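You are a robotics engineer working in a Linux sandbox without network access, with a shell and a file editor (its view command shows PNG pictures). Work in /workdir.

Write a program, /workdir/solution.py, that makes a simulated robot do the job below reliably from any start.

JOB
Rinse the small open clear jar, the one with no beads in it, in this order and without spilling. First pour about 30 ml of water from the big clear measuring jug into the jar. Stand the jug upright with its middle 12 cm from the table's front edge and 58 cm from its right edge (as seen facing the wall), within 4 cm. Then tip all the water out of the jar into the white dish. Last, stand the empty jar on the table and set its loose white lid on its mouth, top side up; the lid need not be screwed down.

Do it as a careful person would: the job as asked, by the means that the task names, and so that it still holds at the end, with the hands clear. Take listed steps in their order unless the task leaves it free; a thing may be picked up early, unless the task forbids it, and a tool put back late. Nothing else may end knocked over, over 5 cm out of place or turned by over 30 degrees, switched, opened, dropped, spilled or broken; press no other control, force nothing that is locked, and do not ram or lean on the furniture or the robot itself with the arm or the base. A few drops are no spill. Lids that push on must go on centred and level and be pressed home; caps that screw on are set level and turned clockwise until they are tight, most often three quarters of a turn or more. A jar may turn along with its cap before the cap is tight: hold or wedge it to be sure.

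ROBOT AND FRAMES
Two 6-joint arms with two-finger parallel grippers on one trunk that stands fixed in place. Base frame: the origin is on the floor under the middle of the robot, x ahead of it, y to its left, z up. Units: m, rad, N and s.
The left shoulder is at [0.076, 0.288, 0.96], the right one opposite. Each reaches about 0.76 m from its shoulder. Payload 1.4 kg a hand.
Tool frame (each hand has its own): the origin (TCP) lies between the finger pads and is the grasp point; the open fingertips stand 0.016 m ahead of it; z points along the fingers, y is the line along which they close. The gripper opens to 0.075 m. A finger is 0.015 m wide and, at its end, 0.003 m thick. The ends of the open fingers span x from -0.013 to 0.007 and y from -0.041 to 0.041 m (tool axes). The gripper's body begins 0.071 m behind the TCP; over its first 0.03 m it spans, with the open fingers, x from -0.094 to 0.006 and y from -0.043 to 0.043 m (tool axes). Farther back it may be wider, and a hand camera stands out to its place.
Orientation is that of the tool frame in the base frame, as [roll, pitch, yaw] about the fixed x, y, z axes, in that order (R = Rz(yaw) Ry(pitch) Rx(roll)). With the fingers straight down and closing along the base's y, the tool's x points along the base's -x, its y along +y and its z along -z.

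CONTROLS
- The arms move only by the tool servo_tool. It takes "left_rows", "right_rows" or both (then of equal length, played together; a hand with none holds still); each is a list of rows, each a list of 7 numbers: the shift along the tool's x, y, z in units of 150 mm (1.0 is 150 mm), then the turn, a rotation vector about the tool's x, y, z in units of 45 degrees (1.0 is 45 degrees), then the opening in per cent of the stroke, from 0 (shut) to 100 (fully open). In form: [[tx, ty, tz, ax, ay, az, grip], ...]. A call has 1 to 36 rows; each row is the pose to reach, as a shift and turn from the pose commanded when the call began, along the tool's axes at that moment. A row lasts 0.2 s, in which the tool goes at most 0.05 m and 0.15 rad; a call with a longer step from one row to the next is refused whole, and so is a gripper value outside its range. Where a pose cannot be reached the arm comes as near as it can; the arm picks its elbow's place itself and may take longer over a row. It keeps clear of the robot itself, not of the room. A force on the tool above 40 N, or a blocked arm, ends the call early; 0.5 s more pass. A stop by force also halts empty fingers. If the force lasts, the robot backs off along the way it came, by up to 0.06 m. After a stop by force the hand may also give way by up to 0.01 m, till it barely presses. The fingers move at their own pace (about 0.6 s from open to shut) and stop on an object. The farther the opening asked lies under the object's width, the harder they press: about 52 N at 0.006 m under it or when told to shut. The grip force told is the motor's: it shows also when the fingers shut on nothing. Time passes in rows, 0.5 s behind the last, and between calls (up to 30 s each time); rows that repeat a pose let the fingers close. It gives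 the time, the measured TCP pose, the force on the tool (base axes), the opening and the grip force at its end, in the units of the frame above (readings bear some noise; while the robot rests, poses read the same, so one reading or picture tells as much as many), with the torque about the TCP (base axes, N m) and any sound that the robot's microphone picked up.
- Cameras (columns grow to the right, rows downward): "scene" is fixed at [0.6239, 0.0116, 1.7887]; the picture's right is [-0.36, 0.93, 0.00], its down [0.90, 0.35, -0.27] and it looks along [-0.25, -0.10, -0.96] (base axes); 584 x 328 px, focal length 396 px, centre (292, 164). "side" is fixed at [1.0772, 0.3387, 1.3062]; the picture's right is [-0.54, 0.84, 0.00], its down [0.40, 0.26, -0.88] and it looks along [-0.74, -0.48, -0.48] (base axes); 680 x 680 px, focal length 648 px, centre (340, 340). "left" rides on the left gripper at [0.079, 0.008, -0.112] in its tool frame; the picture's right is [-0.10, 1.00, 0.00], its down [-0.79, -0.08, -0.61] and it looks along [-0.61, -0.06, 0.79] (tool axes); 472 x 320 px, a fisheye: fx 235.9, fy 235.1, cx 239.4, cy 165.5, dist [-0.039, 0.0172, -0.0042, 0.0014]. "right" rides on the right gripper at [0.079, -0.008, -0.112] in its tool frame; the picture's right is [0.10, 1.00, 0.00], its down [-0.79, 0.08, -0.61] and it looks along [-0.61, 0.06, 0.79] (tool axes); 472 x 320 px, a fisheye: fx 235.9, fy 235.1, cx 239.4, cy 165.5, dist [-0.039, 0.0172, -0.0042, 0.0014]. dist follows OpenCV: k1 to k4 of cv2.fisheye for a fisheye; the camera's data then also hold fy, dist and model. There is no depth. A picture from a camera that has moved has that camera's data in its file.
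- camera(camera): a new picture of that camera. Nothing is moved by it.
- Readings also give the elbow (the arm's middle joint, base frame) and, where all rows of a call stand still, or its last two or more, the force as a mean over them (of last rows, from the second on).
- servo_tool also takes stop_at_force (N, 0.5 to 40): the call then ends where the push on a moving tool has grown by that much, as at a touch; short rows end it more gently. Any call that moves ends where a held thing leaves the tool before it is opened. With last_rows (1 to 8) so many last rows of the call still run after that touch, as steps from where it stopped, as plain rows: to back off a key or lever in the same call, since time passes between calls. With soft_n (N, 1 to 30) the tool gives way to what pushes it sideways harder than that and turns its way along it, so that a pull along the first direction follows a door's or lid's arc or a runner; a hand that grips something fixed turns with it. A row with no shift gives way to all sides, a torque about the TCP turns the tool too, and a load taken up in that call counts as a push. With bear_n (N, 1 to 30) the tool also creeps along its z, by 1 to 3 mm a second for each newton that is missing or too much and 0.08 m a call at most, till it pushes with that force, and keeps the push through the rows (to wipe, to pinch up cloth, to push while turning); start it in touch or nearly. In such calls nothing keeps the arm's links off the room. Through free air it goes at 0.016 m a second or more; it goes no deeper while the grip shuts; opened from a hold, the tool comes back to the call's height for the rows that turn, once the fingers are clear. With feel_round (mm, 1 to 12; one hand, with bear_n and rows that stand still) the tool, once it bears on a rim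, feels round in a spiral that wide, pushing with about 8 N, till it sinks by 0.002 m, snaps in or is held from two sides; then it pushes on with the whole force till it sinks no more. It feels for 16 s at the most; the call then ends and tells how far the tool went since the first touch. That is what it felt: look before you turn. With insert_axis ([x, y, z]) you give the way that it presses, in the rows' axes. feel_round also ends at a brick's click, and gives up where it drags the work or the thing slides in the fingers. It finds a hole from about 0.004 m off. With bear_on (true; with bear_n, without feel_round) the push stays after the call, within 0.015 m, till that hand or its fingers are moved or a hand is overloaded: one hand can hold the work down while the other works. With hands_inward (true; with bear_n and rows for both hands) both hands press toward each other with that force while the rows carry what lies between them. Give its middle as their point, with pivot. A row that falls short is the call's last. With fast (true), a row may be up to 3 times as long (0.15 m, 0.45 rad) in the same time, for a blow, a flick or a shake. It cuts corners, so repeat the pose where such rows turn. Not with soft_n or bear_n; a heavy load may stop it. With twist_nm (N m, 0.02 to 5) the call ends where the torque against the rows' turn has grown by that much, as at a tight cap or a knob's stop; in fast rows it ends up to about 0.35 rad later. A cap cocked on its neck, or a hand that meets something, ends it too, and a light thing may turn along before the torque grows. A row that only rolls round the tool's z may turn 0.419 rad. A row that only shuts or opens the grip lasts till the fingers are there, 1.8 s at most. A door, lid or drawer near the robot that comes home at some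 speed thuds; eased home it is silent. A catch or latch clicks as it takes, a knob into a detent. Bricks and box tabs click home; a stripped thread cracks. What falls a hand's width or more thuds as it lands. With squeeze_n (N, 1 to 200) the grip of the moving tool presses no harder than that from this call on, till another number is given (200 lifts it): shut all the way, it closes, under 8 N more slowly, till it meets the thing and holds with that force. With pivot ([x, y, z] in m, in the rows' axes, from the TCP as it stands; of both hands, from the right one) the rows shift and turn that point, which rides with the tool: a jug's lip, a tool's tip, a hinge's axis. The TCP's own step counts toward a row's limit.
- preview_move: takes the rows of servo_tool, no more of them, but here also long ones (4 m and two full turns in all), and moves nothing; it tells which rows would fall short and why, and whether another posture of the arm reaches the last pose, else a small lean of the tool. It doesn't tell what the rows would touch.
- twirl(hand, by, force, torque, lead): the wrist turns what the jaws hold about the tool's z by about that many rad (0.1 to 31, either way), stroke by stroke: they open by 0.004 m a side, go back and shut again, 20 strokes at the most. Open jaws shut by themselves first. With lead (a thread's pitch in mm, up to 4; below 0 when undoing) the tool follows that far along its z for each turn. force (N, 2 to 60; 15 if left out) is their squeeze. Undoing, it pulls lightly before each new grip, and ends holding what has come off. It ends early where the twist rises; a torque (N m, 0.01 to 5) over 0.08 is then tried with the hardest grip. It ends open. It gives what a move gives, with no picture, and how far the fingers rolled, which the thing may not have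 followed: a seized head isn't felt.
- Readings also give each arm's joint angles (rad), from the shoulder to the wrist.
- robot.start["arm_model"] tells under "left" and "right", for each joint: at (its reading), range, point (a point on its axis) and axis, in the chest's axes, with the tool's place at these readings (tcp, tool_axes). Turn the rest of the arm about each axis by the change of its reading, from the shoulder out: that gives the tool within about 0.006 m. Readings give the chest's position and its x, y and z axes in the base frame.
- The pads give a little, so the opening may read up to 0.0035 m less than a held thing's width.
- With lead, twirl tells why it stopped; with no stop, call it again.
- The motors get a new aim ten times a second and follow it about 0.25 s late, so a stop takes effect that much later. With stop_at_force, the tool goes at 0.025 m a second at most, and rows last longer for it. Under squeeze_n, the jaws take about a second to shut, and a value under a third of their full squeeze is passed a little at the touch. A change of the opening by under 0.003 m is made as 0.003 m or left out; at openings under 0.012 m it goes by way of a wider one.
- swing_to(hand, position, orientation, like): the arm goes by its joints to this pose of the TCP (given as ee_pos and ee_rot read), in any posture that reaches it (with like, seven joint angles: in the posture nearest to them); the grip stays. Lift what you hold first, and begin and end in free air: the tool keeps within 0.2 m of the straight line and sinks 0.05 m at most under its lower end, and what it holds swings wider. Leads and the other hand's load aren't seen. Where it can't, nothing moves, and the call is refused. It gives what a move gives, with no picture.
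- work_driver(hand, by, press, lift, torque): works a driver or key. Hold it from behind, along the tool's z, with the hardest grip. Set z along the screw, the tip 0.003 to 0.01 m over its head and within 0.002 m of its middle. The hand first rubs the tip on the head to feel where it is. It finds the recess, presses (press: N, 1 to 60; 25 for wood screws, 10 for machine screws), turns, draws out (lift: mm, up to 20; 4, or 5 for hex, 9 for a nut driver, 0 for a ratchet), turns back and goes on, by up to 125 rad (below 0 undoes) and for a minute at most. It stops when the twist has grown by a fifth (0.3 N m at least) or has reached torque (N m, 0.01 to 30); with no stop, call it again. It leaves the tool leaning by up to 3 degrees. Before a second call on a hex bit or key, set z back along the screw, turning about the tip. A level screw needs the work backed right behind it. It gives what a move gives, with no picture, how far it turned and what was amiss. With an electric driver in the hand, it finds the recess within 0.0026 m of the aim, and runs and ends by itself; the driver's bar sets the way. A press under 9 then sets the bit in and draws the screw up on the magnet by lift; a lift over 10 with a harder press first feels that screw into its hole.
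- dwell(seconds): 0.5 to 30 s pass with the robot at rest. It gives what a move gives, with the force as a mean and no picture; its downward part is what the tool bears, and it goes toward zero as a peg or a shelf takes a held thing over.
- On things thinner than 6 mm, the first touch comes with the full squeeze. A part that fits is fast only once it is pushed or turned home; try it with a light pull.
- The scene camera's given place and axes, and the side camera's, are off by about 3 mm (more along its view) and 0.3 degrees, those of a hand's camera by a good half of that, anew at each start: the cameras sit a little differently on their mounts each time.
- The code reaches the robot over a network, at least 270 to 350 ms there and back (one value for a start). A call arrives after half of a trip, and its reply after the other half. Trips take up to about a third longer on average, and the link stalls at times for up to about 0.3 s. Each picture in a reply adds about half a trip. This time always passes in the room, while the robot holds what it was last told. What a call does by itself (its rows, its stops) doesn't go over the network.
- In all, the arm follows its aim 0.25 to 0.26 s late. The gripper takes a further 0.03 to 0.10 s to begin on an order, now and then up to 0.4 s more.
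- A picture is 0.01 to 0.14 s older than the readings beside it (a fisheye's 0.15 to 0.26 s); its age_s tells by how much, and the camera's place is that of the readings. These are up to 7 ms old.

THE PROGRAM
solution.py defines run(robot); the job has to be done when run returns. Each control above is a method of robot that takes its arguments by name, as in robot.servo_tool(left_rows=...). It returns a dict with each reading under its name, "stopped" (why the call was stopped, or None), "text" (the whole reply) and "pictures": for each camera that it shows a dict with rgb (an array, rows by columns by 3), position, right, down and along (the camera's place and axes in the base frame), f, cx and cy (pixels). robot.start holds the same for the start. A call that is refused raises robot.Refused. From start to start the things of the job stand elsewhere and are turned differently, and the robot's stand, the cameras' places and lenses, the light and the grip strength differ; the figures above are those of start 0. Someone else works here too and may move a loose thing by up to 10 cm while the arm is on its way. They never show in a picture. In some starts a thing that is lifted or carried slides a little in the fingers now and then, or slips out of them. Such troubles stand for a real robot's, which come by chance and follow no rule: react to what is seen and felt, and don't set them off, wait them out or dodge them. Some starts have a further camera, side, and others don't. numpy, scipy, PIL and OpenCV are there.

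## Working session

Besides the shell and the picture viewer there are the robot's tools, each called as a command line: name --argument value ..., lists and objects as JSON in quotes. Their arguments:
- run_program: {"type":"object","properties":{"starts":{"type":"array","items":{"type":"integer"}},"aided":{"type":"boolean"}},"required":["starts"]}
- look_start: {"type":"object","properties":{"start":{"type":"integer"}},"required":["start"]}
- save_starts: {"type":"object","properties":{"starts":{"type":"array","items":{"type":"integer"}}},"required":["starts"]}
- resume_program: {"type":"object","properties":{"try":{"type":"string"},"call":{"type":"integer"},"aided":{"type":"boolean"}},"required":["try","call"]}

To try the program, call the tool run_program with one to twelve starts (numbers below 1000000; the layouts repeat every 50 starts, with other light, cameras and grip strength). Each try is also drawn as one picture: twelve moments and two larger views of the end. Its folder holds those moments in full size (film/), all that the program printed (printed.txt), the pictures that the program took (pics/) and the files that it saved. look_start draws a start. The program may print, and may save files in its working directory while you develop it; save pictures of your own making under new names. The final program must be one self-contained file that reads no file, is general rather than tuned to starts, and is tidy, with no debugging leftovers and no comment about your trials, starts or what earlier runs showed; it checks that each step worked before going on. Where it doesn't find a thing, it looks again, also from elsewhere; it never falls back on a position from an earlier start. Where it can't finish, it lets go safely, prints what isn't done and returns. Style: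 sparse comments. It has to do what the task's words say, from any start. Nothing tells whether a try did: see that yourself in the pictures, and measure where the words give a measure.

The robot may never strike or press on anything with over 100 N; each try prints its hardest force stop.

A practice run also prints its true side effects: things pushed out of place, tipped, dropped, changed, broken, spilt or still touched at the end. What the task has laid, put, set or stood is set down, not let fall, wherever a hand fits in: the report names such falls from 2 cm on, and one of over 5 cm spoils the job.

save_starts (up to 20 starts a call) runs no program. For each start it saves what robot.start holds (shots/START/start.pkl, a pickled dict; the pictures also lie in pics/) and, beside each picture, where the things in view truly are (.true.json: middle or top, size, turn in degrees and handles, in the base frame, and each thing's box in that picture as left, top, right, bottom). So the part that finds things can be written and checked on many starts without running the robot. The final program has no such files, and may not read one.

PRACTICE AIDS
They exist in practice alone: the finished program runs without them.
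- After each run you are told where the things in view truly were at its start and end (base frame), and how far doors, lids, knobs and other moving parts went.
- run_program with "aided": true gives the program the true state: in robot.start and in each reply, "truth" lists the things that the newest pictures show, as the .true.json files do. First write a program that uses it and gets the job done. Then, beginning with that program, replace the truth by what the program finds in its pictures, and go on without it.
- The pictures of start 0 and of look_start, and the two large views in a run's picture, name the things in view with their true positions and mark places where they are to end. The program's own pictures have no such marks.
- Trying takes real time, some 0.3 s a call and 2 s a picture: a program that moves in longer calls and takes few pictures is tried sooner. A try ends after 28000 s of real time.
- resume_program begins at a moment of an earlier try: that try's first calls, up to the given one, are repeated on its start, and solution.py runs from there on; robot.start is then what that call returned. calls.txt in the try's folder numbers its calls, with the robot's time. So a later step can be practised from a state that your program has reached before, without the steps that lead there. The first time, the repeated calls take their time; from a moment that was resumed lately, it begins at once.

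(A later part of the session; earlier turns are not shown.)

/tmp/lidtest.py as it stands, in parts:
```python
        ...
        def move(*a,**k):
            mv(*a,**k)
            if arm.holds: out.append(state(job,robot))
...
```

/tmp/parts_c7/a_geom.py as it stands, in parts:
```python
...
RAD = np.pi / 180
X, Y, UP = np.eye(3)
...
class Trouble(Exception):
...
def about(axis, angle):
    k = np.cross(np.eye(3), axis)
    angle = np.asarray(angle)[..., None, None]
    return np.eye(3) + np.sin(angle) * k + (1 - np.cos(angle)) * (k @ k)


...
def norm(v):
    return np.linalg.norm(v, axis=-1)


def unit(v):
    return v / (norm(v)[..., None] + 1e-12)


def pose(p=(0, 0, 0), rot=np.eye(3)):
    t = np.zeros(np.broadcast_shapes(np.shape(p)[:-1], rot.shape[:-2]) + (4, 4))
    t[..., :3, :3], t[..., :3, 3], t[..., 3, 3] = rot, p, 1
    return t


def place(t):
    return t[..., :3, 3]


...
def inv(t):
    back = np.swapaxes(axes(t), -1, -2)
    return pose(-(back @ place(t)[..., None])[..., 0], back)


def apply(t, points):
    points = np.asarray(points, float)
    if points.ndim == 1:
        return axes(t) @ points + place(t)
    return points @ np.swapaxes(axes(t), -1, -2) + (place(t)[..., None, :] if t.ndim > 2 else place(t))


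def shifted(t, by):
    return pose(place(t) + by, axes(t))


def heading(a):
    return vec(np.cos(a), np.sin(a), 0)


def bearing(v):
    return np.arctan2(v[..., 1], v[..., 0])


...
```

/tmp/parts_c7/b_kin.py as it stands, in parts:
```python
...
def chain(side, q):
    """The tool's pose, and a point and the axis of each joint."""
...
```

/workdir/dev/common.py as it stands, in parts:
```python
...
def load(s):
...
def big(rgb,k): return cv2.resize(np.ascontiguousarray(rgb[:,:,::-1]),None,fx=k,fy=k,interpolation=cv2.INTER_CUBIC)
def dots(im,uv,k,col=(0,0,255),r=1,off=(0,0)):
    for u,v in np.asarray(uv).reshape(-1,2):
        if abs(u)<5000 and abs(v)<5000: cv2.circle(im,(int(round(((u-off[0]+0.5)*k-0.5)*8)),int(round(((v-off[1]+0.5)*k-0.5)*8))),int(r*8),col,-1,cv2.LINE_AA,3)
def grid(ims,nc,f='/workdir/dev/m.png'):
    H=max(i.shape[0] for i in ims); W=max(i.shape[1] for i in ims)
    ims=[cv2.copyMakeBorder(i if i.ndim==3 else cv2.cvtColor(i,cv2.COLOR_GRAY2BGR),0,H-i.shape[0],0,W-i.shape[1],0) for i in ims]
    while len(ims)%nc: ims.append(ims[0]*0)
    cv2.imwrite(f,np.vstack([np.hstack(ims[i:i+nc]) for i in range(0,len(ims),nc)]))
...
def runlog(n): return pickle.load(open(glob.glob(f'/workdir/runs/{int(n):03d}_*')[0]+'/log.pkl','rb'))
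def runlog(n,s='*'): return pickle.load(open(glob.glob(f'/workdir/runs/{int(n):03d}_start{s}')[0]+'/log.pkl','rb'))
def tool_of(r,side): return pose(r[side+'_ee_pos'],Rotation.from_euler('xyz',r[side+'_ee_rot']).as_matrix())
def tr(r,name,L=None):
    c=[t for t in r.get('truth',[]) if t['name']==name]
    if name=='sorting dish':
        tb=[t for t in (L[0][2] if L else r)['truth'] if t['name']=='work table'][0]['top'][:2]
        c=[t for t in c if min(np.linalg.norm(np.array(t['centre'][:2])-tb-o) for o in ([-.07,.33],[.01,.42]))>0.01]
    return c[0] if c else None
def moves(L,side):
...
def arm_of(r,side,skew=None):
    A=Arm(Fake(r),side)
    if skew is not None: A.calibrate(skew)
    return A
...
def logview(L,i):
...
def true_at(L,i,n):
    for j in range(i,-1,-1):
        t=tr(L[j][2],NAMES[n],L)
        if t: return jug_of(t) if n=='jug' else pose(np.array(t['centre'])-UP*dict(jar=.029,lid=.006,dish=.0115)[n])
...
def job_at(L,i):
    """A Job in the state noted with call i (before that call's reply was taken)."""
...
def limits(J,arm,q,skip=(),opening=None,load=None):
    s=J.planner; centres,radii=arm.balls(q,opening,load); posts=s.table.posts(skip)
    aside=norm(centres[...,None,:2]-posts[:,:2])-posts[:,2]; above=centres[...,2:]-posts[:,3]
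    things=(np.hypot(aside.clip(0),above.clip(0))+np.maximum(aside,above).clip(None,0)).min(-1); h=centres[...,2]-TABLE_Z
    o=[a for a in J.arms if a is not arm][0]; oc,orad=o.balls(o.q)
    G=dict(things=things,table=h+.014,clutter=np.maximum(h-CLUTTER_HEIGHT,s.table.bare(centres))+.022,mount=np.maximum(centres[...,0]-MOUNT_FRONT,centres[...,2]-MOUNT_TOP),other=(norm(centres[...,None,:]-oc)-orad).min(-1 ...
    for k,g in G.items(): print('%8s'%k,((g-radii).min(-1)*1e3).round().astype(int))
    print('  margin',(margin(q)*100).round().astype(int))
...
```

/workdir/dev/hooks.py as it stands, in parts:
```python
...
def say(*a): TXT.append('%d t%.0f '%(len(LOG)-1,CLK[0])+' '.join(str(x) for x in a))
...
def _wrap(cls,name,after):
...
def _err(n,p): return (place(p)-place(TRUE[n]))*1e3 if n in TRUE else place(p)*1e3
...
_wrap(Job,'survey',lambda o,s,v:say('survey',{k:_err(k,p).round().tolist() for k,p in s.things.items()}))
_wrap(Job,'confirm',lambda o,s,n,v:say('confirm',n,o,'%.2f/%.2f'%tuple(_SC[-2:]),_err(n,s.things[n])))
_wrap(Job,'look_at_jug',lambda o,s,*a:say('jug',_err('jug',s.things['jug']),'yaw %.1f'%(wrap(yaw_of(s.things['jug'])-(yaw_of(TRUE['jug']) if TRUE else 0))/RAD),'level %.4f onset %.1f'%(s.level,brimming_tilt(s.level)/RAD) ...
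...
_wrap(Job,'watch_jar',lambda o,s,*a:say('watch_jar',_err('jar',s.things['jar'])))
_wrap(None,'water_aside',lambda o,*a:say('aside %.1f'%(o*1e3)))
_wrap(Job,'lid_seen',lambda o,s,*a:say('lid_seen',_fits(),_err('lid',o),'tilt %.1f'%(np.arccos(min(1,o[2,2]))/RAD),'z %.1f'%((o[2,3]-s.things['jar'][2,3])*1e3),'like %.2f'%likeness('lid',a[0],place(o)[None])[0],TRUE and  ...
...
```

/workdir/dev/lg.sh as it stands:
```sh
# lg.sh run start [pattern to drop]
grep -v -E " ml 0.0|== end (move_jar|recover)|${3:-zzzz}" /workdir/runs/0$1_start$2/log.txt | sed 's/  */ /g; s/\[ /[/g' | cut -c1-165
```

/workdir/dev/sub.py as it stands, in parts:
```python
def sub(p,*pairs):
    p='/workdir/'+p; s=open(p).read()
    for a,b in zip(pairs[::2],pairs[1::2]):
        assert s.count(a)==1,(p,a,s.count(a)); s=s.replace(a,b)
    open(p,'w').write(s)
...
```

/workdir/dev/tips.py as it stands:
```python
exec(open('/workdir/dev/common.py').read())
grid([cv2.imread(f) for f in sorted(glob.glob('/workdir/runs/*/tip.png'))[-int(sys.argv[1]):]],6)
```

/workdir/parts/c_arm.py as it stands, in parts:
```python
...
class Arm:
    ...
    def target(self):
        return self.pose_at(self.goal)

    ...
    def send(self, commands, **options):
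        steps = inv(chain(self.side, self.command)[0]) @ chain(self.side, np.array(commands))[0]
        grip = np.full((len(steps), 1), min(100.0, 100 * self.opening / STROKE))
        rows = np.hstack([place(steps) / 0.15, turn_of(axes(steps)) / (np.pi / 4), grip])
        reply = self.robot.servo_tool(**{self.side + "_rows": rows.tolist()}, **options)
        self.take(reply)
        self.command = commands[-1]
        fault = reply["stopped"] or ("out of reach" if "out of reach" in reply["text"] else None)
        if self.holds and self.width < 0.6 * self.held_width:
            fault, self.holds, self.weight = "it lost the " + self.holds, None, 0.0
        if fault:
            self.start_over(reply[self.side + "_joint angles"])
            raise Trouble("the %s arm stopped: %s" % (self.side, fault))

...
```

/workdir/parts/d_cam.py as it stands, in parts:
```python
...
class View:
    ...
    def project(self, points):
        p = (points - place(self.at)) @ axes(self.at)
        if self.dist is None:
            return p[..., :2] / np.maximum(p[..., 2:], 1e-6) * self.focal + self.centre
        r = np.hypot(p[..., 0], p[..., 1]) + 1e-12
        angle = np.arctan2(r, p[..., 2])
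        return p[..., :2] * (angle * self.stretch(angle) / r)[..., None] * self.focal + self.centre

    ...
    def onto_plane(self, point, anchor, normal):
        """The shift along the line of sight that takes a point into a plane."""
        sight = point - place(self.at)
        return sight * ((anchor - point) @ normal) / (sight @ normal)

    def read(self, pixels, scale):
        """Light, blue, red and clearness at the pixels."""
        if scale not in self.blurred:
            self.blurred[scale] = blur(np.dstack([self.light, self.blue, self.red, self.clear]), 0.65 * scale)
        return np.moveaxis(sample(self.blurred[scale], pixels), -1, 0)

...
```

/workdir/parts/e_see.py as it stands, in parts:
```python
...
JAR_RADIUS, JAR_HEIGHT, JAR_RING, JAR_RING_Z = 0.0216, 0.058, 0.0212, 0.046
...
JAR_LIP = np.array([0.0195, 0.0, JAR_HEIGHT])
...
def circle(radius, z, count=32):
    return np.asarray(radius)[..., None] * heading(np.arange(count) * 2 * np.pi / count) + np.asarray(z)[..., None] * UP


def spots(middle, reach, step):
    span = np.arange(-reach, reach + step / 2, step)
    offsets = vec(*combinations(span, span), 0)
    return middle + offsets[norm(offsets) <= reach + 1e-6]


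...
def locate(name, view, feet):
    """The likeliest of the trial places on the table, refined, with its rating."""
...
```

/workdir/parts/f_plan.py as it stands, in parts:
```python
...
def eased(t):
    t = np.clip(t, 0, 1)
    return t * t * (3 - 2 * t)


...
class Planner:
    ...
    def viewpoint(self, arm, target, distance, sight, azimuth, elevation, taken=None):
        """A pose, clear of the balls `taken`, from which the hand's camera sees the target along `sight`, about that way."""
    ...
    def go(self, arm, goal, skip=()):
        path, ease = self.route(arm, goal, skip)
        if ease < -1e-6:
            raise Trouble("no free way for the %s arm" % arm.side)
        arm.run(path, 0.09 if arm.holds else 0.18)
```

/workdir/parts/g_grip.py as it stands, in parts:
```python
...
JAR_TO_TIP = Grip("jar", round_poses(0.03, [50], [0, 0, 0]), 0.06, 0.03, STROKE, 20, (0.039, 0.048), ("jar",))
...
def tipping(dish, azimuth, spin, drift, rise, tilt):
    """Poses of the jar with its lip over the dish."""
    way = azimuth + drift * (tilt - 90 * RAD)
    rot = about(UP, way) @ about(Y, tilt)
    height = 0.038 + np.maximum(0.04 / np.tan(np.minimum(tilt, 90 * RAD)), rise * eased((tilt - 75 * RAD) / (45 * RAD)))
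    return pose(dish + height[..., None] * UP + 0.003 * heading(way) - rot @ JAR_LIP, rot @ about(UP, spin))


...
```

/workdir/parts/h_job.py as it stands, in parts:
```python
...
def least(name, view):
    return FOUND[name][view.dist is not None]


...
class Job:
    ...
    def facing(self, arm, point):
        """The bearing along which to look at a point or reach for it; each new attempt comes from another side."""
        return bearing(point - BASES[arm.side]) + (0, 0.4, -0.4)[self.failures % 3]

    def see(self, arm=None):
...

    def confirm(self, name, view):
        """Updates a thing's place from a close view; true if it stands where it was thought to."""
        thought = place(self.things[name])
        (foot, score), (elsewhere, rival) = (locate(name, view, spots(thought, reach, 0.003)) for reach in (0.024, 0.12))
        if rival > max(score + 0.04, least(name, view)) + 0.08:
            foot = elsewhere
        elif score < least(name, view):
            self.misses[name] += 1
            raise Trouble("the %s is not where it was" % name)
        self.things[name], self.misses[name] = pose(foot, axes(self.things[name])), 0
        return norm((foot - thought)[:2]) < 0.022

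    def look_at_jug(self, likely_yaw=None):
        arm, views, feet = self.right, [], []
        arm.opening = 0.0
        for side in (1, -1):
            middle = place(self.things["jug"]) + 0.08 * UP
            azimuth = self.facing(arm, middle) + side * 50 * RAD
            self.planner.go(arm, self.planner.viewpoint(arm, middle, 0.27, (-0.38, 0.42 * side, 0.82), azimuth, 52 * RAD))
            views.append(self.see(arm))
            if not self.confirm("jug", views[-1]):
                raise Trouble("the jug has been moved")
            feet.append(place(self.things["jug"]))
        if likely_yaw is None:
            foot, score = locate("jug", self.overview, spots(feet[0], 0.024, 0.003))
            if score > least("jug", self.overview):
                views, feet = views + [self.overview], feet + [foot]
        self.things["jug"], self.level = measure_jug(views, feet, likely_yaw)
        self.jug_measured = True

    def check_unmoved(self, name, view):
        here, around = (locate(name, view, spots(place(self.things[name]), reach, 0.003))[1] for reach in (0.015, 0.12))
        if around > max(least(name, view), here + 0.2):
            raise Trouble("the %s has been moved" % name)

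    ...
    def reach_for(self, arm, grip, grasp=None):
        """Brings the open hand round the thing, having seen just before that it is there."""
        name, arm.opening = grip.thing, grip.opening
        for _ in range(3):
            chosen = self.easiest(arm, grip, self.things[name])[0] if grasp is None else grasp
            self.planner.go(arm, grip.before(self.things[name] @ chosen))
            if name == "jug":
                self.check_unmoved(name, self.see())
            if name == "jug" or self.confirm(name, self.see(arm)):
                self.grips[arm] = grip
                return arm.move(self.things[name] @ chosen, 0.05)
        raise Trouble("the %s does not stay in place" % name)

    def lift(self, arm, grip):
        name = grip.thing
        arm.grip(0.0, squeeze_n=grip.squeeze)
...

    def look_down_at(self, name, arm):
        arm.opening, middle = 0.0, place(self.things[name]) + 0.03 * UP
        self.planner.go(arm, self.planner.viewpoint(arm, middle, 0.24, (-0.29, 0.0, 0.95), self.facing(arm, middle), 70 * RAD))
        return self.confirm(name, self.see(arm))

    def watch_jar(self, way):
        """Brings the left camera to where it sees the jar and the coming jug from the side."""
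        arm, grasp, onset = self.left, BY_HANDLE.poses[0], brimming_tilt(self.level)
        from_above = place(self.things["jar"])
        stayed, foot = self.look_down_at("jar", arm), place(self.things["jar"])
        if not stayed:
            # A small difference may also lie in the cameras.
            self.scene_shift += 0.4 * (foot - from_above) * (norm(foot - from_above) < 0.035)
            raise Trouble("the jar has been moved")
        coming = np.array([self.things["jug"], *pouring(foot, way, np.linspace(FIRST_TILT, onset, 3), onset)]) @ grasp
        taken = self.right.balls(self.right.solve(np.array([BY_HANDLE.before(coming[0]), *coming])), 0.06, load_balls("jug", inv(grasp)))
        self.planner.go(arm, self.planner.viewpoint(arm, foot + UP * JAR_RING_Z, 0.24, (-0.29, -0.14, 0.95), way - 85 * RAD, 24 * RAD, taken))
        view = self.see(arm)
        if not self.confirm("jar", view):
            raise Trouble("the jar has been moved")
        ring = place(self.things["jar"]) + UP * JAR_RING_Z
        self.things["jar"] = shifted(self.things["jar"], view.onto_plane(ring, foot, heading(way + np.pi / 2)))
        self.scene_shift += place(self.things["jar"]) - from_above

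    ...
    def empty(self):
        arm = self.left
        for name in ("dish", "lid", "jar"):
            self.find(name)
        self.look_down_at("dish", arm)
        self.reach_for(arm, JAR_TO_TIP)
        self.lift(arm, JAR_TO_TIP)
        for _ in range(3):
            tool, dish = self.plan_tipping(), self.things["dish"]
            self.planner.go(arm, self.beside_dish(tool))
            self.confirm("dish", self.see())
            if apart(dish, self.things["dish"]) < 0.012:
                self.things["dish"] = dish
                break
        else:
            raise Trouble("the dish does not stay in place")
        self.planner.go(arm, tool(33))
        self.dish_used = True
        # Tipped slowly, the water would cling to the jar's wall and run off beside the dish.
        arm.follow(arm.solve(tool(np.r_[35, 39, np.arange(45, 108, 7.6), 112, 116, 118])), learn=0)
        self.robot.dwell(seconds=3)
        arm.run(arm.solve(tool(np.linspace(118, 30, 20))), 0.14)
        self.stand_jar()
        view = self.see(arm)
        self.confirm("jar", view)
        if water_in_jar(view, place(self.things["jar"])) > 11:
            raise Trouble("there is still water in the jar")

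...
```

View /workdir/dev/m.png

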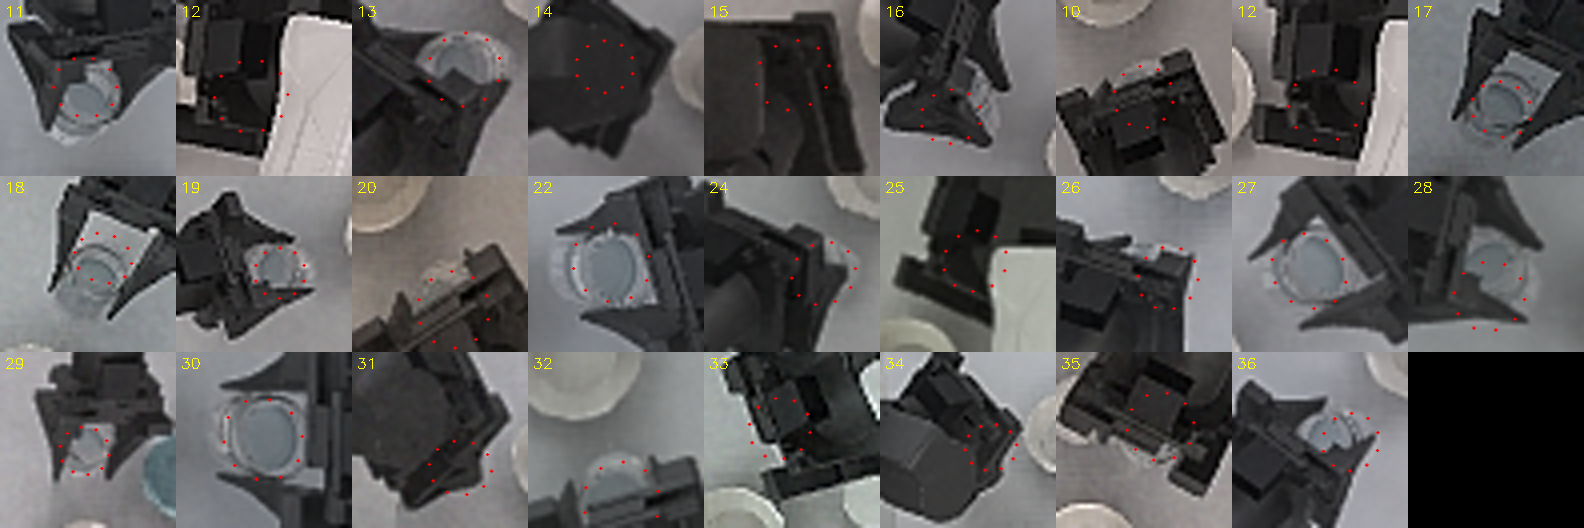

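```bash
cd /workdir; python3 - <<'E'
exec(open('dev/sub.py').read())
sub('parts/h_job.py','''        view = self.see(arm)
        if not self.confirm("jar", view):
            raise Trouble("the jar has been moved")
        ring = place(self.things["jar"]) + UP * JAR_RING_Z
        self.things["jar"] = shifted(self.things["jar"], view.onto_plane(ring, foot, heading(way + np.pi / 2)))
        self.scene_shift +=''','''        self.look_across_jar(arm, way + np.pi / 2)
        self.scene_shift +=''',
'''    def look_down_at(self, name, arm):
        arm.opening, middle = 0.0, place(self.things[name]) + 0.03 * UP
        self.planner.go(arm, self.planner.viewpoint(arm, middle, 0.24, (-0.29, 0.0, 0.95), self.facing(arm, middle), 70 * RAD))
        return self.confirm(name, self.see(arm))

''','',
'''    def look_at_jug(self''','''    def look_down_at(self, name, arm):
        arm.opening, middle = 0.0, place(self.things[name]) + 0.03 * UP
        self.planner.go(arm, self.planner.viewpoint(arm, middle, 0.24, (-0.29, 0.0, 0.95), self.facing(arm, middle), 70 * RAD))
        return self.confirm(name, self.see(arm))

    def look_across_jar(self, arm, way):
        """A low view along `way` corrects the jar's place, all but its distance, which it tells badly."""
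        view, foot = self.see(arm), place(self.things["jar"])
        if not self.confirm("jar", view):
            raise Trouble("the jar has been moved")
        ring = place(self.things["jar"]) + UP * JAR_RING_Z
        self.things["jar"] = shifted(self.things["jar"], view.onto_plane(ring, foot, heading(way)))

    def look_at_jug(self''',
'''                self.check_unmoved(name, self.see())
            if name == "jug" or self.confirm(name, self.see(arm)):
                self.grips[arm] = grip
                return arm.move(self.things[name] @ chosen, 0.05)
''','''                self.check_unmoved(name, self.see())
            elif grip is JAR_TO_TIP:
                self.look_across_jar(arm, bearing(arm.target[:3, 2]))
            elif not self.confirm(name, self.see(arm)):
                continue
            self.grips[arm] = grip
            return arm.move(self.things[name] @ chosen, 0.05)
''',
'''        self.look_down_at("dish", arm)
''','''        for name in ("dish", "jar"):
            self.look_down_at(name, arm)
''')
sub('parts/g_grip.py','''    return pose(dish + height[..., None] * UP + 0.003 * heading(way) - rot @ JAR_LIP, rot @ about(UP, spin))''',
'''    ahead = 0.002 - 0.012 * eased((tilt - 50 * RAD) / (30 * RAD))
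    return pose(dish + height[..., None] * UP + ahead[..., None] * heading(way) - rot @ JAR_LIP, rot @ about(UP, spin))''',
'"""Poses of the jar with its lip over the dish."""','"""Poses of the jar with its lip over the dish; the lip draws back as the water begins to shoot forward."""')
sub('dev/hooks.py',"_wrap(None,'water_aside'","_wrap(Job,'look_across_jar',lambda o,s,*a:say('across',_err('jar',s.things['jar'])))\n_wrap(None,'water_aside'")
E
python3 dev/tips.py 2; bash dev/lg.sh 34 34 "ml \|aside" | sed -n '/watch_jar/,$p' | cut -c1-150 | grep -v "reach\|lid"
```

```text
55 t146 watch_jar [-2. -6.8 3.9]
61 t162 lift jug right w 0.0204 weight 4.6 track [1.8 -2.5 4.8]
65 t175 watch_jug [0.2, 0.6, 0.57, 0.59] tilt 23.0 true 22.8 lip err [-5.8 -4.5 7.2] true lip-jar [-42.6 -8.8 131.6]
66 t175 aside 0.0
68 t181 watch_jug [0.62, 0.54, 0.62, 0.54] tilt 33.3 true 33.6 lip err [-6.3 -3.8 8.3] true lip-jar [-15.8 -4.2 121.9]
69 t181 aside 0.0
71 t186 watch_jug [0.68, 0.69, 0.69, 0.67] tilt 53.1 true 51.7 lip err [-7.6 0.3 4.3] true lip-jar [-3.6 -8.9 88.5]
72 t186 aside 0.0
74 t190 watch_jug [0.84, 0.84, 0.83, 0.8] tilt 57.4 true 56.6 lip err [-8. 0.8 6.7] true lip-jar [-0.3 -9.7 79. ]
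75 t190 aside 0.0
105 t212 ml 11.6 tilt 64.8 goal 65.0 true 63.3 [2.3 -10.7 66.8]
107 t214 ml 14.5 tilt 64.7 goal 65.0 true 63.3 [2.3 -10.7 66.8]
109 t215 ml 17.5 tilt 65.0 goal 65.1 true 63.5 [1.3 -10. 66.3]
111 t217 ml 21.5 tilt 65.1 goal 65.3 true 63.8 [1.1 -10. 66.8]
113 t218 ml 22.1 tilt 65.1 goal 65.4 true 63.8 [1.1 -10. 67.8]
115 t219 ml 22.8 tilt 65.2 goal 65.6 true 63.8 [1.1 -10. 67.8]
117 t221 ml 24.8 tilt 65.8 goal 65.9 true 64.2 [1.6 -10.7 68.1]
120 t225 ml 30.4 tilt 61.0 goal 60.9 true 59.1 [0.6 -7. 69.5]
121 t232 !! stopped in row 29 (right hand): the arm was blocked; the commanded pose is now the measured one fill/pour
122 t233 TROUBLE in fill : the right arm stopped: stopped in row 29 (right hand): the arm was blocked; the commanded pose is now the measured one
130 t256 set_down [398. -60. 760.]
133 t266 == end fill
135 t273 TROUBLE in confirm : the jug is not where it was
139 t289 confirm jug True 0.47/0.47 [3.7 2.9 -5.4]
141 t293 confirm jug True 0.59/0.59 [4.7 2.9 -10.1]
141 t293 jug [3.2 2. -1.4] yaw -0.5 level 0.0316 onset 63.8
147 t309 lift jug right w 0.0196 weight 5.0 track [6.2 1.3 8.4]
154 t322 set_down [426. -161.8 760. ]
156 t330 confirm jug True 0.81/0.81 [-0.9 -4.2 0.5]
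156 t330 == end stand_jug
158 t335 confirm dish True 0.61/0.61 [-1.8 -3.9 2.1]
160 t340 confirm jar True 0.36/0.36 [-0.2 -5.9 3.5]
163 t349 lift jar left w 0.0451 weight 0.0 track [-2.5 2.5 -6.6]
164 t352 !! stopped in row 8 (left hand): the held thing left the tool; the commanded pose is now the measured one empty
165 t353 TROUBLE in empty : the left arm stopped: stopped in row 8 (left hand): the held thing left the tool; the commanded pose is now the measured o
169 t361 set_down [478. 80. 760.]
173 t373 confirm dish True 0.60/0.60 [-2.1 -4.4 2.9]
175 t378 confirm jar True 0.33/0.33 [-6.1 -4.5 4.9]
178 t387 lift jar left w 0.0448 weight 0.0 track [-2.1 2. -5.5]
180 t393 confirm dish True 0.53/0.53 [-4.4 -7. 2.8]
188 t428 set_down [498. 100. 760.]
189 t428 confirm jar True 0.51/0.51 [-1.3 -4.7 2.5]
189 t428 == end empty
197 t448 TROUBLE in confirm : the jar is not where it was
201 t462 set_down [538. 160. 760.]
211 t490 confirm jar True 0.41/0.41 [-2.5 -6.1 6.3]
222 t529 == end cap
```

View /workdir/dev/m.png

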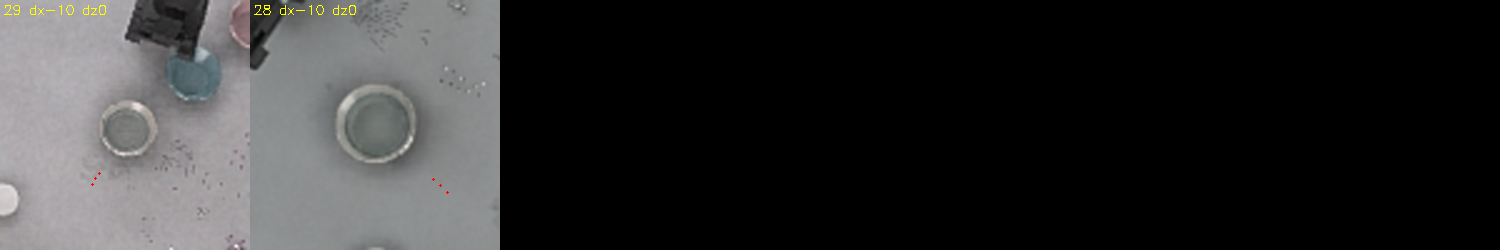

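```bash
cd /workdir; cat > /tmp/t.py <<'E'
exec(open('/workdir/dev/common.py').read())
L=runlog(34,34)
for i in (121,122): print(i,[l for l in L[i][2]['text'].split('\n') if l.startswith(('right','stop'))][:12])
J=job_at(L,121); A=J.right; path=[m for m in moves(L,'right') if m[0]==121][0][1]; print((path[24:]/RAD).round(1)); limits(J,A,path[20:],('jar',))
for i in range(163,171): print(i,L[i][0],L[i][3]['where'],L[i][2].get('left_gripper_width'),L[i][2].get('left_finger_force'),L[i][3]['arms']['left']['holds'],L[i][2].get('left_ee_pos'),tr(L[i][2],'spare bead jar') and tr(L[i][2],'spare bead jar')['centre'])
ims=[]
for i,n in((135,'jug'),(197,'jar')):
    v=logview(L,i); im=big(v.rgb,1.3); dots(im,v.project(place(v.nt['things'][n])+circle(.02,0)),1.3); dots(im,v.project(place(true_at(L,i,n))+circle(.02,0)),1.3,(0,255,0)); ims.append(im)
    print(i,L[i][3]['where'],place(v.nt['things'][n]),place(true_at(L,i,n)),locate(n,v,spots(place(true_at(L,i,n)),.02,.003)))
grid(ims,2)
E
python3 /tmp/t.py;  bash dev/lg.sh 34 34 | sed -n '/^122/,/^139/p;/^189/,/^211/p' | cut -c1-130
```

```text
121 ['right_ee_pos: [0.3215, -0.0597, 0.9265]', 'right_ee_rot: [-2.983, 1.259, -2.288]', 'right_force: [-3.7, -1.9, 1.0]', 'right_ft_torque: [-0.09, 0.15, -0.02]', 'right_gripper_width: 0.0204', 'right_finger_force: 52.7', 'right_joint angles: [0.792, -0.234, 0.0, 2.813, -0.7, 1.672, -0.019]', 'right_elbow: [0.031, -0.3289, 1.217]', "right joints allow a turn about the tool's z of: [2.094, -1.92]", 'stops so far: 1', 'stopped in row 29 (right hand): the arm was blocked; the commanded pose is now the measured one']
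122 ['right_ee_pos: [0.3224, -0.0599, 0.9276]', 'right_ee_rot: [-2.958, 1.26, -2.267]', 'right_force: [0.2, 0.7, -8.2]', 'right_ft_torque: [-0.02, 0.01, 0.03]', 'right_gripper_width: 0.0204', 'right_finger_force: 52.8', 'right_joint angles: [0.792, -0.234, 0.0, 2.812, -0.698, 1.676, -0.024]', 'right_elbow: [0.031, -0.3289, 1.217]', 'stops so far: 1']
[[ 45.5 -15.5 157.1 -43.7  -6.2   1.5]
 [ 45.6 -15.1 158.3 -46.4  -6.3   1.5]
 [ 45.6 -14.8 159.2 -48.4  -6.4   1.6]
 [ 45.6 -14.6 159.7 -49.6  -6.4   1.6]
 [ 45.7 -14.5 159.9 -50.   -6.4   1.6]]
  things [89 88 87 83 82 81 81 81 81]
   table [86 87 88 81 82 82 83 83 83]
 clutter [161 162 162 162 163 163 163 163 163]
   mount [54 54 54 54 54 54 54 54 54]
   other [41 40 40 44 44 44 44 44 44]
  margin [45 41 37 34 31 29 28 27 26]
163 servo_tool empty/lift 0.0451 15.9 jar [0.4725, 0.0465, 0.8014] [0.469, 0.049, 0.799]
164 servo_tool empty 0.0381 15.6 jar [0.4699, 0.0763, 0.8176] [0.468, 0.077, 0.789]
165 swing_to empty 0.0381 15.7 jar [0.4693, 0.0746, 0.8176] [0.468, 0.077, 0.789]
166 servo_tool recover/put_aside/set_down 0.0381 16.1 jar [0.4884, 0.0756, 0.817] [0.487, 0.076, 0.789]
167 servo_tool recover/put_aside/set_down 0.0377 15.5 jar [0.5003, 0.0716, 0.8155] [0.5, 0.072, 0.789]
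168 servo_tool recover/put_aside/set_down/let_go 0.0747 0.0 None [0.4823, 0.0824, 0.7822] [0.5, 0.072, 0.789]
169 servo_tool recover/put_aside/set_down/let_go 0.0747 0.0 None [0.4495, 0.0907, 0.8407] [0.5, 0.072, 0.789]
170 servo_tool recover/park 0.0 0.0 None [0.1988, 0.4968, 0.9971] [0.5, 0.072, 0.789]
135 stand_jug/look_at_jug/see [ 0.398 -0.06   0.76 ] [ 0.4062 -0.0465  0.7595] (array([ 0.4078, -0.0436,  0.7536]), 0.34102761436223566)
197 cap/<genexpr>/hover_lid/see [0.5027 0.0993 0.7625] [0.504 0.104 0.76 ] (array([0.5019, 0.0956, 0.7604]), 0.2653342810211619)
122 t233 TROUBLE in fill : the right arm stopped: stopped in row 29 (right hand): the arm was blocked; the commanded pose is now t
130 t256 set_down [398. -60. 760.]
133 t266 survey {'jar': [-3.0, -8.0, 4.0], 'lid': [3.0, -1.0, -0.0], 'dish': [2.0, -1.0, -1.0], 'jug': [-8.0, -14.0, 1.0]}
133 t266 == end fill
135 t273 TROUBLE in confirm : the jug is not where it was
137 t280 survey {'jar': [-3.0, -8.0, 4.0], 'lid': [3.0, -1.0, -0.0], 'dish': [2.0, -1.0, -1.0], 'jug': [-8.0, -14.0, 1.0]}
139 t289 confirm jug True 0.47/0.47 [3.7 2.9 -5.4]
189 t428 confirm jar True 0.51/0.51 [-1.3 -4.7 2.5]
189 t428 == end empty
191 t436 confirm lid True 0.64/0.64 [-3.2 -5.7 3. ]
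192 t439 reach lid track [-0.1 -0.5 0.7]
193 t439 lid_seen [0.66] [-3.9 -4. 3.3] tilt 0.1 z 0.8 like 0.52 ('true', array([-104., -4., 0.]), 0)
195 t444 lift lid left w 0.0440 weight 0.0 track [-1. -0.3 -2.4]
197 t448 lid_seen [0.43] [-5.3 -5.7 5.3] tilt 3.5 z 77.9 like 0.06 ('true', array([2., -5., 75.]), 8)
197 t448 TROUBLE in confirm : the jar is not where it was
201 t462 set_down [538. 160. 760.]
203 t468 survey {'dish': [-2.0, -4.0, 3.0], 'jug': [-1.0, -4.0, 0.0], 'jar': [1.0, -5.0, 2.0], 'lid': [-5.0, -3.0, 0.0]}
205 t476 confirm lid True 0.65/0.65 [0.1 -4.9 2.1]
206 t479 reach lid track [0.6 0. 2.5]
207 t479 lid_seen [0.48] [-0.1 -4.3 1.6] tilt 0.0 z -0.9 like 0.38 ('true', array([41., 59., 0.]), 0)
209 t484 lift lid left w 0.0437 weight 0.0 track [-2.6 1.5 -6.8]
211 t490 lid_seen [0.45] [-0.4 -3.3 0.8] tilt 1.1 z 77.3 like 0.04 ('true', array([0., 1., 79.]), 1)
```

View /workdir/dev/m.png

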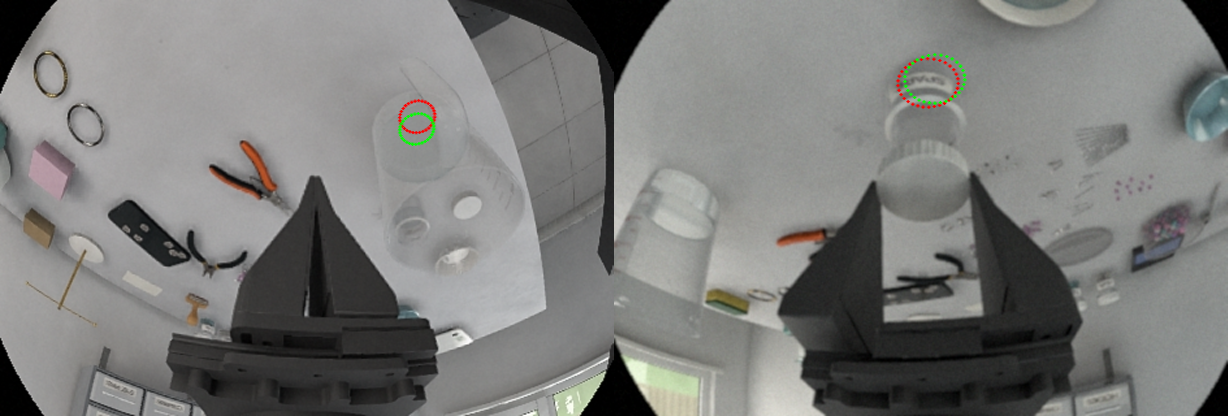

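```bash
cd /workdir; cat > /tmp/t.py <<'E'
exec(open('/workdir/dev/common.py').read())
W={}
for n,S in((31,(10,12,17,18,19,20,22,24,25,26)),(34,range(27,37))):
  for s in S:
    L=runlog(n,s); M=[m for m in moves(L,'right') if L[m[0]][3]['where']=='fill/pour']; m=M[-1]
    a=L[m[0]][3]['arms']['right']; T=lambda q: place(chain('right',q)[0])
    print(n,s,'cmd-act',((m[1][-1]-m[3])/RAD).round(1)[1:4],'tcp %.0f'%(norm(T(m[1][-1])-T(m[3]))*1e3),'q',(m[3]/RAD).round()[1:4],'w %.1f'%a['weight'],'bias',(a['bias']/RAD).round(1)[1:4],'F',L[m[0]][2]['right_force'])
    for side in('left','right'):
        w0=None
        for l in L[1:]:
            h=l[3]['arms'][side]['holds']
            if not h: w0=None; continue
            w0=w0 or l[3]['arms'][side]['width']
            if side+'_gripper_width' in l[2] and 'let_go' not in l[3]['where']: W.setdefault(h+('rim' if w0<.014 else ''),[]).append((round(l[2][side+'_gripper_width']-w0,4),w0,s))
for k,v in W.items(): print(k,sorted(set(v))[:5])
E
python3 /tmp/t.py
```

```text
31 10 cmd-act [-0.6 -0.8 -5.7] tcp 35 q [ -7. 151. -34.] w 5.3 bias [ 0.7 -0.   0.4] F [-0.1, -0.7, -0.2]
31 12 cmd-act [-0.5 -0.1 -4.6] tcp 20 q [ -0. 143.  -6.] w 6.2 bias [ 0.8 -0.4 -0.1] F [0.2, 0.6, -1.6]
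31 17 cmd-act [-0.7 -0.7 -6.3] tcp 37 q [ -8. 154. -34.] w 5.2 bias [ 0.5 -0.2 -0. ] F [-0.7, -0.2, -1.2]
31 18 cmd-act [-0.5 -0.7 -3.8] tcp 23 q [  6. 137. -10.] w 5.9 bias [ 0.8 -0.3 -0. ] F [0.1, 0.6, -1.4]
31 19 cmd-act [-0.3 -0.1 -2.3] tcp 16 q [ 12. 121.  23.] w 5.4 bias [ 0.8 -0.3 -0.1] F [-0.2, 0.1, -1.7]
31 20 cmd-act [-0.4 -0.9 -7.1] tcp 41 q [ -9. 154. -31.] w 5.8 bias [ 0.6 -0.3 -0.4] F [-0.5, 0.0, -1.1]
31 22 cmd-act [-0.4 -0.3 -7.4] tcp 36 q [ -2. 158. -48.] w 5.3 bias [ 0.6 -0.1 -0.3] F [0.2, 0.8, 0.7]
31 24 cmd-act [-0.5 -0.5 -3.7] tcp 21 q [  3. 138.  -6.] w 6.5 bias [ 1.1 -0.2  0.2] F [-0.1, -0.4, 1.1]
31 25 cmd-act [-1.7 -0.6 -5.8] tcp 40 q [ -9. 150. -22.] w 5.4 bias [ 0.5 -0.  -0.7] F [3.1, 1.2, -3.3]
31 26 cmd-act [-0.5 -0.3 -3.5] tcp 19 q [  3. 138. -12.] w 4.9 bias [ 0.7 -0.3  0.3] F [-0.6, 0.3, 0.2]
34 27 cmd-act [-0.2 -0.5 -1.1] tcp 16 q [ 12. 122.  24.] w 5.7 bias [ 0.6  0.  -0.1] F [-3.4, 2.1, -1.9]
34 28 cmd-act [-0.4 -0.8 -6.1] tcp 35 q [ -8. 154. -35.] w 5.7 bias [ 1.  -0.2  0.3] F [0.5, -1.3, 0.5]
34 29 cmd-act [ 0.   0.  -3.9] tcp 12 q [ -1. 154. -26.] w 5.6 bias [ 0.3 -0.  -0.3] F [0.5, -0.8, -2.2]
34 30 cmd-act [-0.6 -0.8 -5.6] tcp 34 q [ -6. 152. -33.] w 4.4 bias [ 0.4 -0.6 -0.2] F [-1.0, 0.1, 0.1]
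34 31 cmd-act [-0.4 -0.5  0.2] tcp 20 q [29. 99. 54.] w 6.1 bias [ 0.6 -0.   0. ] F [-1.0, 0.4, -3.3]
34 32 cmd-act [-0.7 -0.7 -7.4] tcp 42 q [ -1. 147. -28.] w 5.7 bias [ 0.5 -0.3 -0.7] F [0.7, -0.4, -1.4]
34 33 cmd-act [-0.5  0.1 -2.8] tcp 15 q [ 13. 121.  12.] w 4.8 bias [ 0.6 -0.2  0.2] F [0.7, 0.5, -2.0]
34 34 cmd-act [-1.1 -1.3 -9.9] tcp 59 q [-13. 161. -40.] w 4.6 bias [ 0.4 -0.2  0.1] F [-3.7, -1.9, 1.0]
34 35 cmd-act [-0.5 -0.8 -7.2] tcp 40 q [ -4. 151. -34.] w 6.2 bias [ 1.  -0.5 -0.3] F [0.3, -1.3, -0.8]
34 36 cmd-act [-0.6 -0.7 -6.1] tcp 36 q [ -9. 151. -28.] w 5.9 bias [ 0.9 -0.2  0.1] F [0.2, -0.5, -1.5]
jar [(-0.0074, 0.0451, 34), (-0.007, 0.0451, 34), (-0.0045, 0.044, 36), (-0.0024, 0.0446, 24), (-0.0019, 0.0441, 28)]
lid [(-0.0008, 0.0441, 28), (-0.0003, 0.0439, 18), (0.0, 0.0435, 19), (0.0, 0.0436, 25), (0.0, 0.0436, 35)]
jugrim [(-0.0015, 0.0045, 12), (-0.001, 0.0045, 12), (-0.0004, 0.0042, 28), (-0.0003, 0.0044, 30), (-0.0001, 0.0043, 29)]
jug [(-0.0003, 0.0197, 19), (-0.0002, 0.0196, 17), (-0.0001, 0.0192, 32), (-0.0001, 0.0194, 26), (-0.0001, 0.0199, 27)]
```

```bash
cd /workdir; cat > /tmp/t.py <<'E'
exec(open('/workdir/dev/common.py').read())
for n,s in((34,36),(31,24),(34,28)):
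  L=runlog(n,s); print(s)
  for i,l in enumerate(L):
    if l[3].get('where','').startswith('empty') and (l[3]['arms']['left']['holds'] or L[i-1][3]['arms']['left']['holds']) and l[0]!='camera':
        t=tr(l[2],'spare bead jar'); a=l[3]['arms']['left']; T=tool_of(l[2],'left')
        print(' ',i,l[3]['where'][6:],l[2].get('left_gripper_width'),l[2].get('left_force'),t and ((apply(inv(T),np.array(t['centre']))*1e3).round(),t['tilt'],t['centre'][2]),'bel %.0f'%(np.arccos((T@a['held'])[2,2])/RAD))
E
python3 /tmp/t.py
```

```text
36
  109 lift 0.044 [-0.4, -0.9, -3.0] (array([  3.,  -8., -11.]), 1, 0.796) bel 5
  110  0.044 [3.8, -1.5, -2.6] (array([ 3., -3., -9.]), 1, 0.803) bel 4
  111  0.044 [-2.5, -2.9, -0.7] (array([11., -0., -7.]), 1, 0.806) bel 3
  113  0.044 [0.7, 0.7, -2.7] (array([10., -1., -5.]), 32, 0.844) bel 33
  114  0.044 [-3.0, 3.1, 2.7] (array([  5., -10.,  -2.]), 116, 0.851) bel 118
  115  0.044 [-2.8, 2.3, 0.9] (array([  5., -10.,  -2.]), 116, 0.851) bel 118
  116  0.0395 [-3.0, -1.4, -3.6] (array([ 15.,  -0., -10.]), 30, 0.856) bel 30
  117 stand_jar/set_down 0.0395 [4.3, 1.2, -1.6] (array([ 14.,  -2., -12.]), 2, 0.803) bel 3
  118 stand_jar/set_down 0.0395 [-2.5, 0.0, 3.4] (array([ 14.,  -2., -12.]), 2, 0.789) bel 3
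  119 stand_jar/set_down/let_go 0.0745 [-1.2, -0.5, 2.7] (array([ 14.,  -4., -12.]), 0, 0.789) bel 2
24
  151 lift 0.0446 [3.6, -2.9, -3.3] (array([8., 3., 3.]), 2, 0.794) bel 2
  152  0.0436 [-3.8, -0.9, 0.6] (array([ 8., -1., 16.]), 1, 0.792) bel 1
  154  0.0436 [-6.2, 1.6, -0.1] (array([ 9.,  1., 14.]), 31, 0.832) bel 32
  155  0.0436 [0.8, -0.8, 0.2] (array([ 5.,  3., 11.]), 116, 0.846) bel 116
  156  0.0436 [1.7, -2.8, 0.8] (array([ 5.,  3., 11.]), 116, 0.846) bel 116
  157  0.0436 [6.2, -1.6, 0.0] (array([ 8., -1., 15.]), 29, 0.833) bel 29
  158 stand_jar/set_down 0.0422 [3.7, 0.5, -1.9] (array([11.,  0., 19.]), 4, 0.79) bel 1
  159 stand_jar/set_down 0.0422 [-1.6, 0.6, 6.4] (array([10.,  1., 16.]), 2, 0.79) bel 3
  160 stand_jar/set_down/let_go 0.0749 [1.4, 0.2, 1.3] (array([-3.,  6., 12.]), 0, 0.789) bel 2
28
  132 lift 0.0441 [1.3, -1.2, -3.6] (array([ 9.,  0., -8.]), 1, 0.8) bel 2
  133  0.0437 [-6.9, -4.0, 0.4] (array([ 4., -1., -9.]), 1, 0.808) bel 3
  135  0.0433 [5.9, -0.3, -0.6] (array([ 10.,  -3., -10.]), 29, 0.848) bel 33
  136  0.0429 [-1.2, 2.1, 1.5] (array([ 7., -3., -4.]), 114, 0.855) bel 118
  137  0.0429 [-1.4, 1.9, 1.1] (array([ 6., -3., -4.]), 114, 0.854) bel 118
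  138  0.0429 [-3.8, -0.4, -2.5] (array([  8.,  -3., -10.]), 27, 0.859) bel 31
  139 stand_jar/set_down 0.0422 [-3.0, 0.1, -0.4] (array([ 13.,  -3., -17.]), 5, 0.808) bel 3
  140 stand_jar/set_down 0.0422 [-0.2, 0.7, 1.1] (array([ 13.,  -2., -18.]), 5, 0.791) bel 3
  141 stand_jar/set_down/let_go 0.0749 [-0.8, 0.5, 0.5] (array([ 13.,  -1., -14.]), 0, 0.789) bel 3
```

```bash
cd /workdir; python3 - <<'E'
exec(open('dev/sub.py').read())
sub('parts/c_arm.py','''        if self.holds and self.width < 0.6 * self.held_width:
''','''        if self.holds and (self.width < 0.6 * self.held_width or "left the tool" in (fault or "")):
''')
sub('parts/h_job.py','def confirm(self, name, view):','def confirm(self, name, view, in_sight=1.0):','        elif score < least(name, view):\n','        elif score < in_sight * least(name, view):\n',
'''        self.confirm("jar", view)
        return apart''','''        self.confirm("jar", view, in_sight=0.7)
        return apart''')
sub('dev/hooks.py',"lambda o,s,n,v:say('confirm'","lambda o,s,n,v,**k:say('confirm'")
E
cat > dev/tiplog.py <<'E'
exec(open('/workdir/dev/common.py').read())
for d in sorted(glob.glob('/workdir/runs/%03d_*'%int(sys.argv[1]))):
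    L=pickle.load(open(d+'/log.pkl','rb'))
    for i,l in enumerate(L):
        if l[0]=='dwell' and l[3]['where']=='empty' and tr(l[2],'spare bead jar'):
            a=l[3]['arms']['left']; B=a['tool']@a['held']; R=about(UP,bearing(B[:3,2])); t=tr(l[2],'spare bead jar'); dt=place(true_at(L,i,'dish'))
            e=(np.array(t['centre'])-apply(B,.029*UP)); de=place(l[3]['things']['dish'])-dt
            lip=apply(B,UP*JAR_HEIGHT)+e+0.0195*unit(np.cross(B[:3,2],np.cross(B[:3,2],UP)))
            print(d[-7:],'lip-dish',((lip-dt)@R*1e3).round().astype(int),'tilt',t['tilt'],'track',((place(a['tool'])-place(chain('left',a['goal']+a['skew'])[0])-arm_of(L[0][2],'left',a['skew']).offset)*1e3).round().astype(int),end=' | ')
E
python3 dev/tiplog.py 34; export OMP_NUM_THREADS=1; bash dev/dryall.sh | tr '\n' ' ' | cut -c1-1500; bash dev/mk.sh hooks
```

```text
start27 lip-dish [10  3 66] tilt 117 track [1 1 0] | start28 lip-dish [13  1 63] tilt 114 track [1 0 2] | start29 lip-dish [19  1 64] tilt 117 track [-1  0 -1] | start30 lip-dish [ 7  1 60] tilt 117 track [ 1 -1  2] | start31 lip-dish [15 -3 62] tilt 117 track [1 0 0] | start32 lip-dish [ 5  1 67] tilt 117 track [0 1 0] | start33 lip-dish [ 7 -1 56] tilt 116 track [ 0  0 -2] | start34 lip-dish [-4 -1 44] tilt 117 track [ 0  0 -1] | start35 lip-dish [ 2 -3 62] tilt 116 track [2 1 1] | start36 lip-dish [ 7  3 60] tilt 116 track [0 0 0] | 0 lRJlc; 1 Jlc; 2 t288 p46 cpu5 rim jug jarl (high jar 33) lid [] 3 RJlc; 4 lRJlc; 6 t315 p47 cpu4 jarl rim jug jarl (high jar 42) lid [] 7 lRJlc; 8 RJlc; 9 t322 p47 cpu4 jarl rim jug jarl (high jar 46) lid [] 10 t323 p47 cpu4 jarl rim jug jarl (high jar 43) lid [] 11 lRJlc; 12 t290 p47 cpu4 rim jug jarl (high jar 45) lid [] 13 RJlc; 14 Jlc; 15 t245 p44 cpu2 jug jarl (high jar 39) lid [] 16 lRJlc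; 17 lRJlc; 18 lJlc; 19 RJlc; 20 t294 p47 cpu4 rim jug jarl (high jar 44) lid [] 21 RJlc; 22 lJlc; 23 RJlc; 24 lRJlc; 25 lRJlc; 26 lJlc; 27 Jlc; 28 lRJlc; 29 RJlc; 30 lRJlc; 31 Jlc; 32 lJlc; 33 lRJlc; 34 RJlc; 35 t328 p48 cpu5 jarl rim jug jarl (high jar 50) lid [] 36 lJlc; 37 lJlc; 38 t290 p47 cpu4 rim jug jarl (high jar 49) lid [] 39 lRJlc; 40 Jlc; 41 t289 p47 cpu3 rim jug jarl (high jar 42) lid [] 42 lJlc; 43 t237 p43 cpu2 jug jarl (tilt jar 0.10) lid [] 44 Jlc; 45 lRJlc; 46 t327 p47 cpu4 jarl rim jug jarl (high jar 39) lid [] 47 t301 p47 cpu4 rim jug jarl (high jar 33) lid [] 48 rRRJlc; 49 RJlc;  
1615 lines
```

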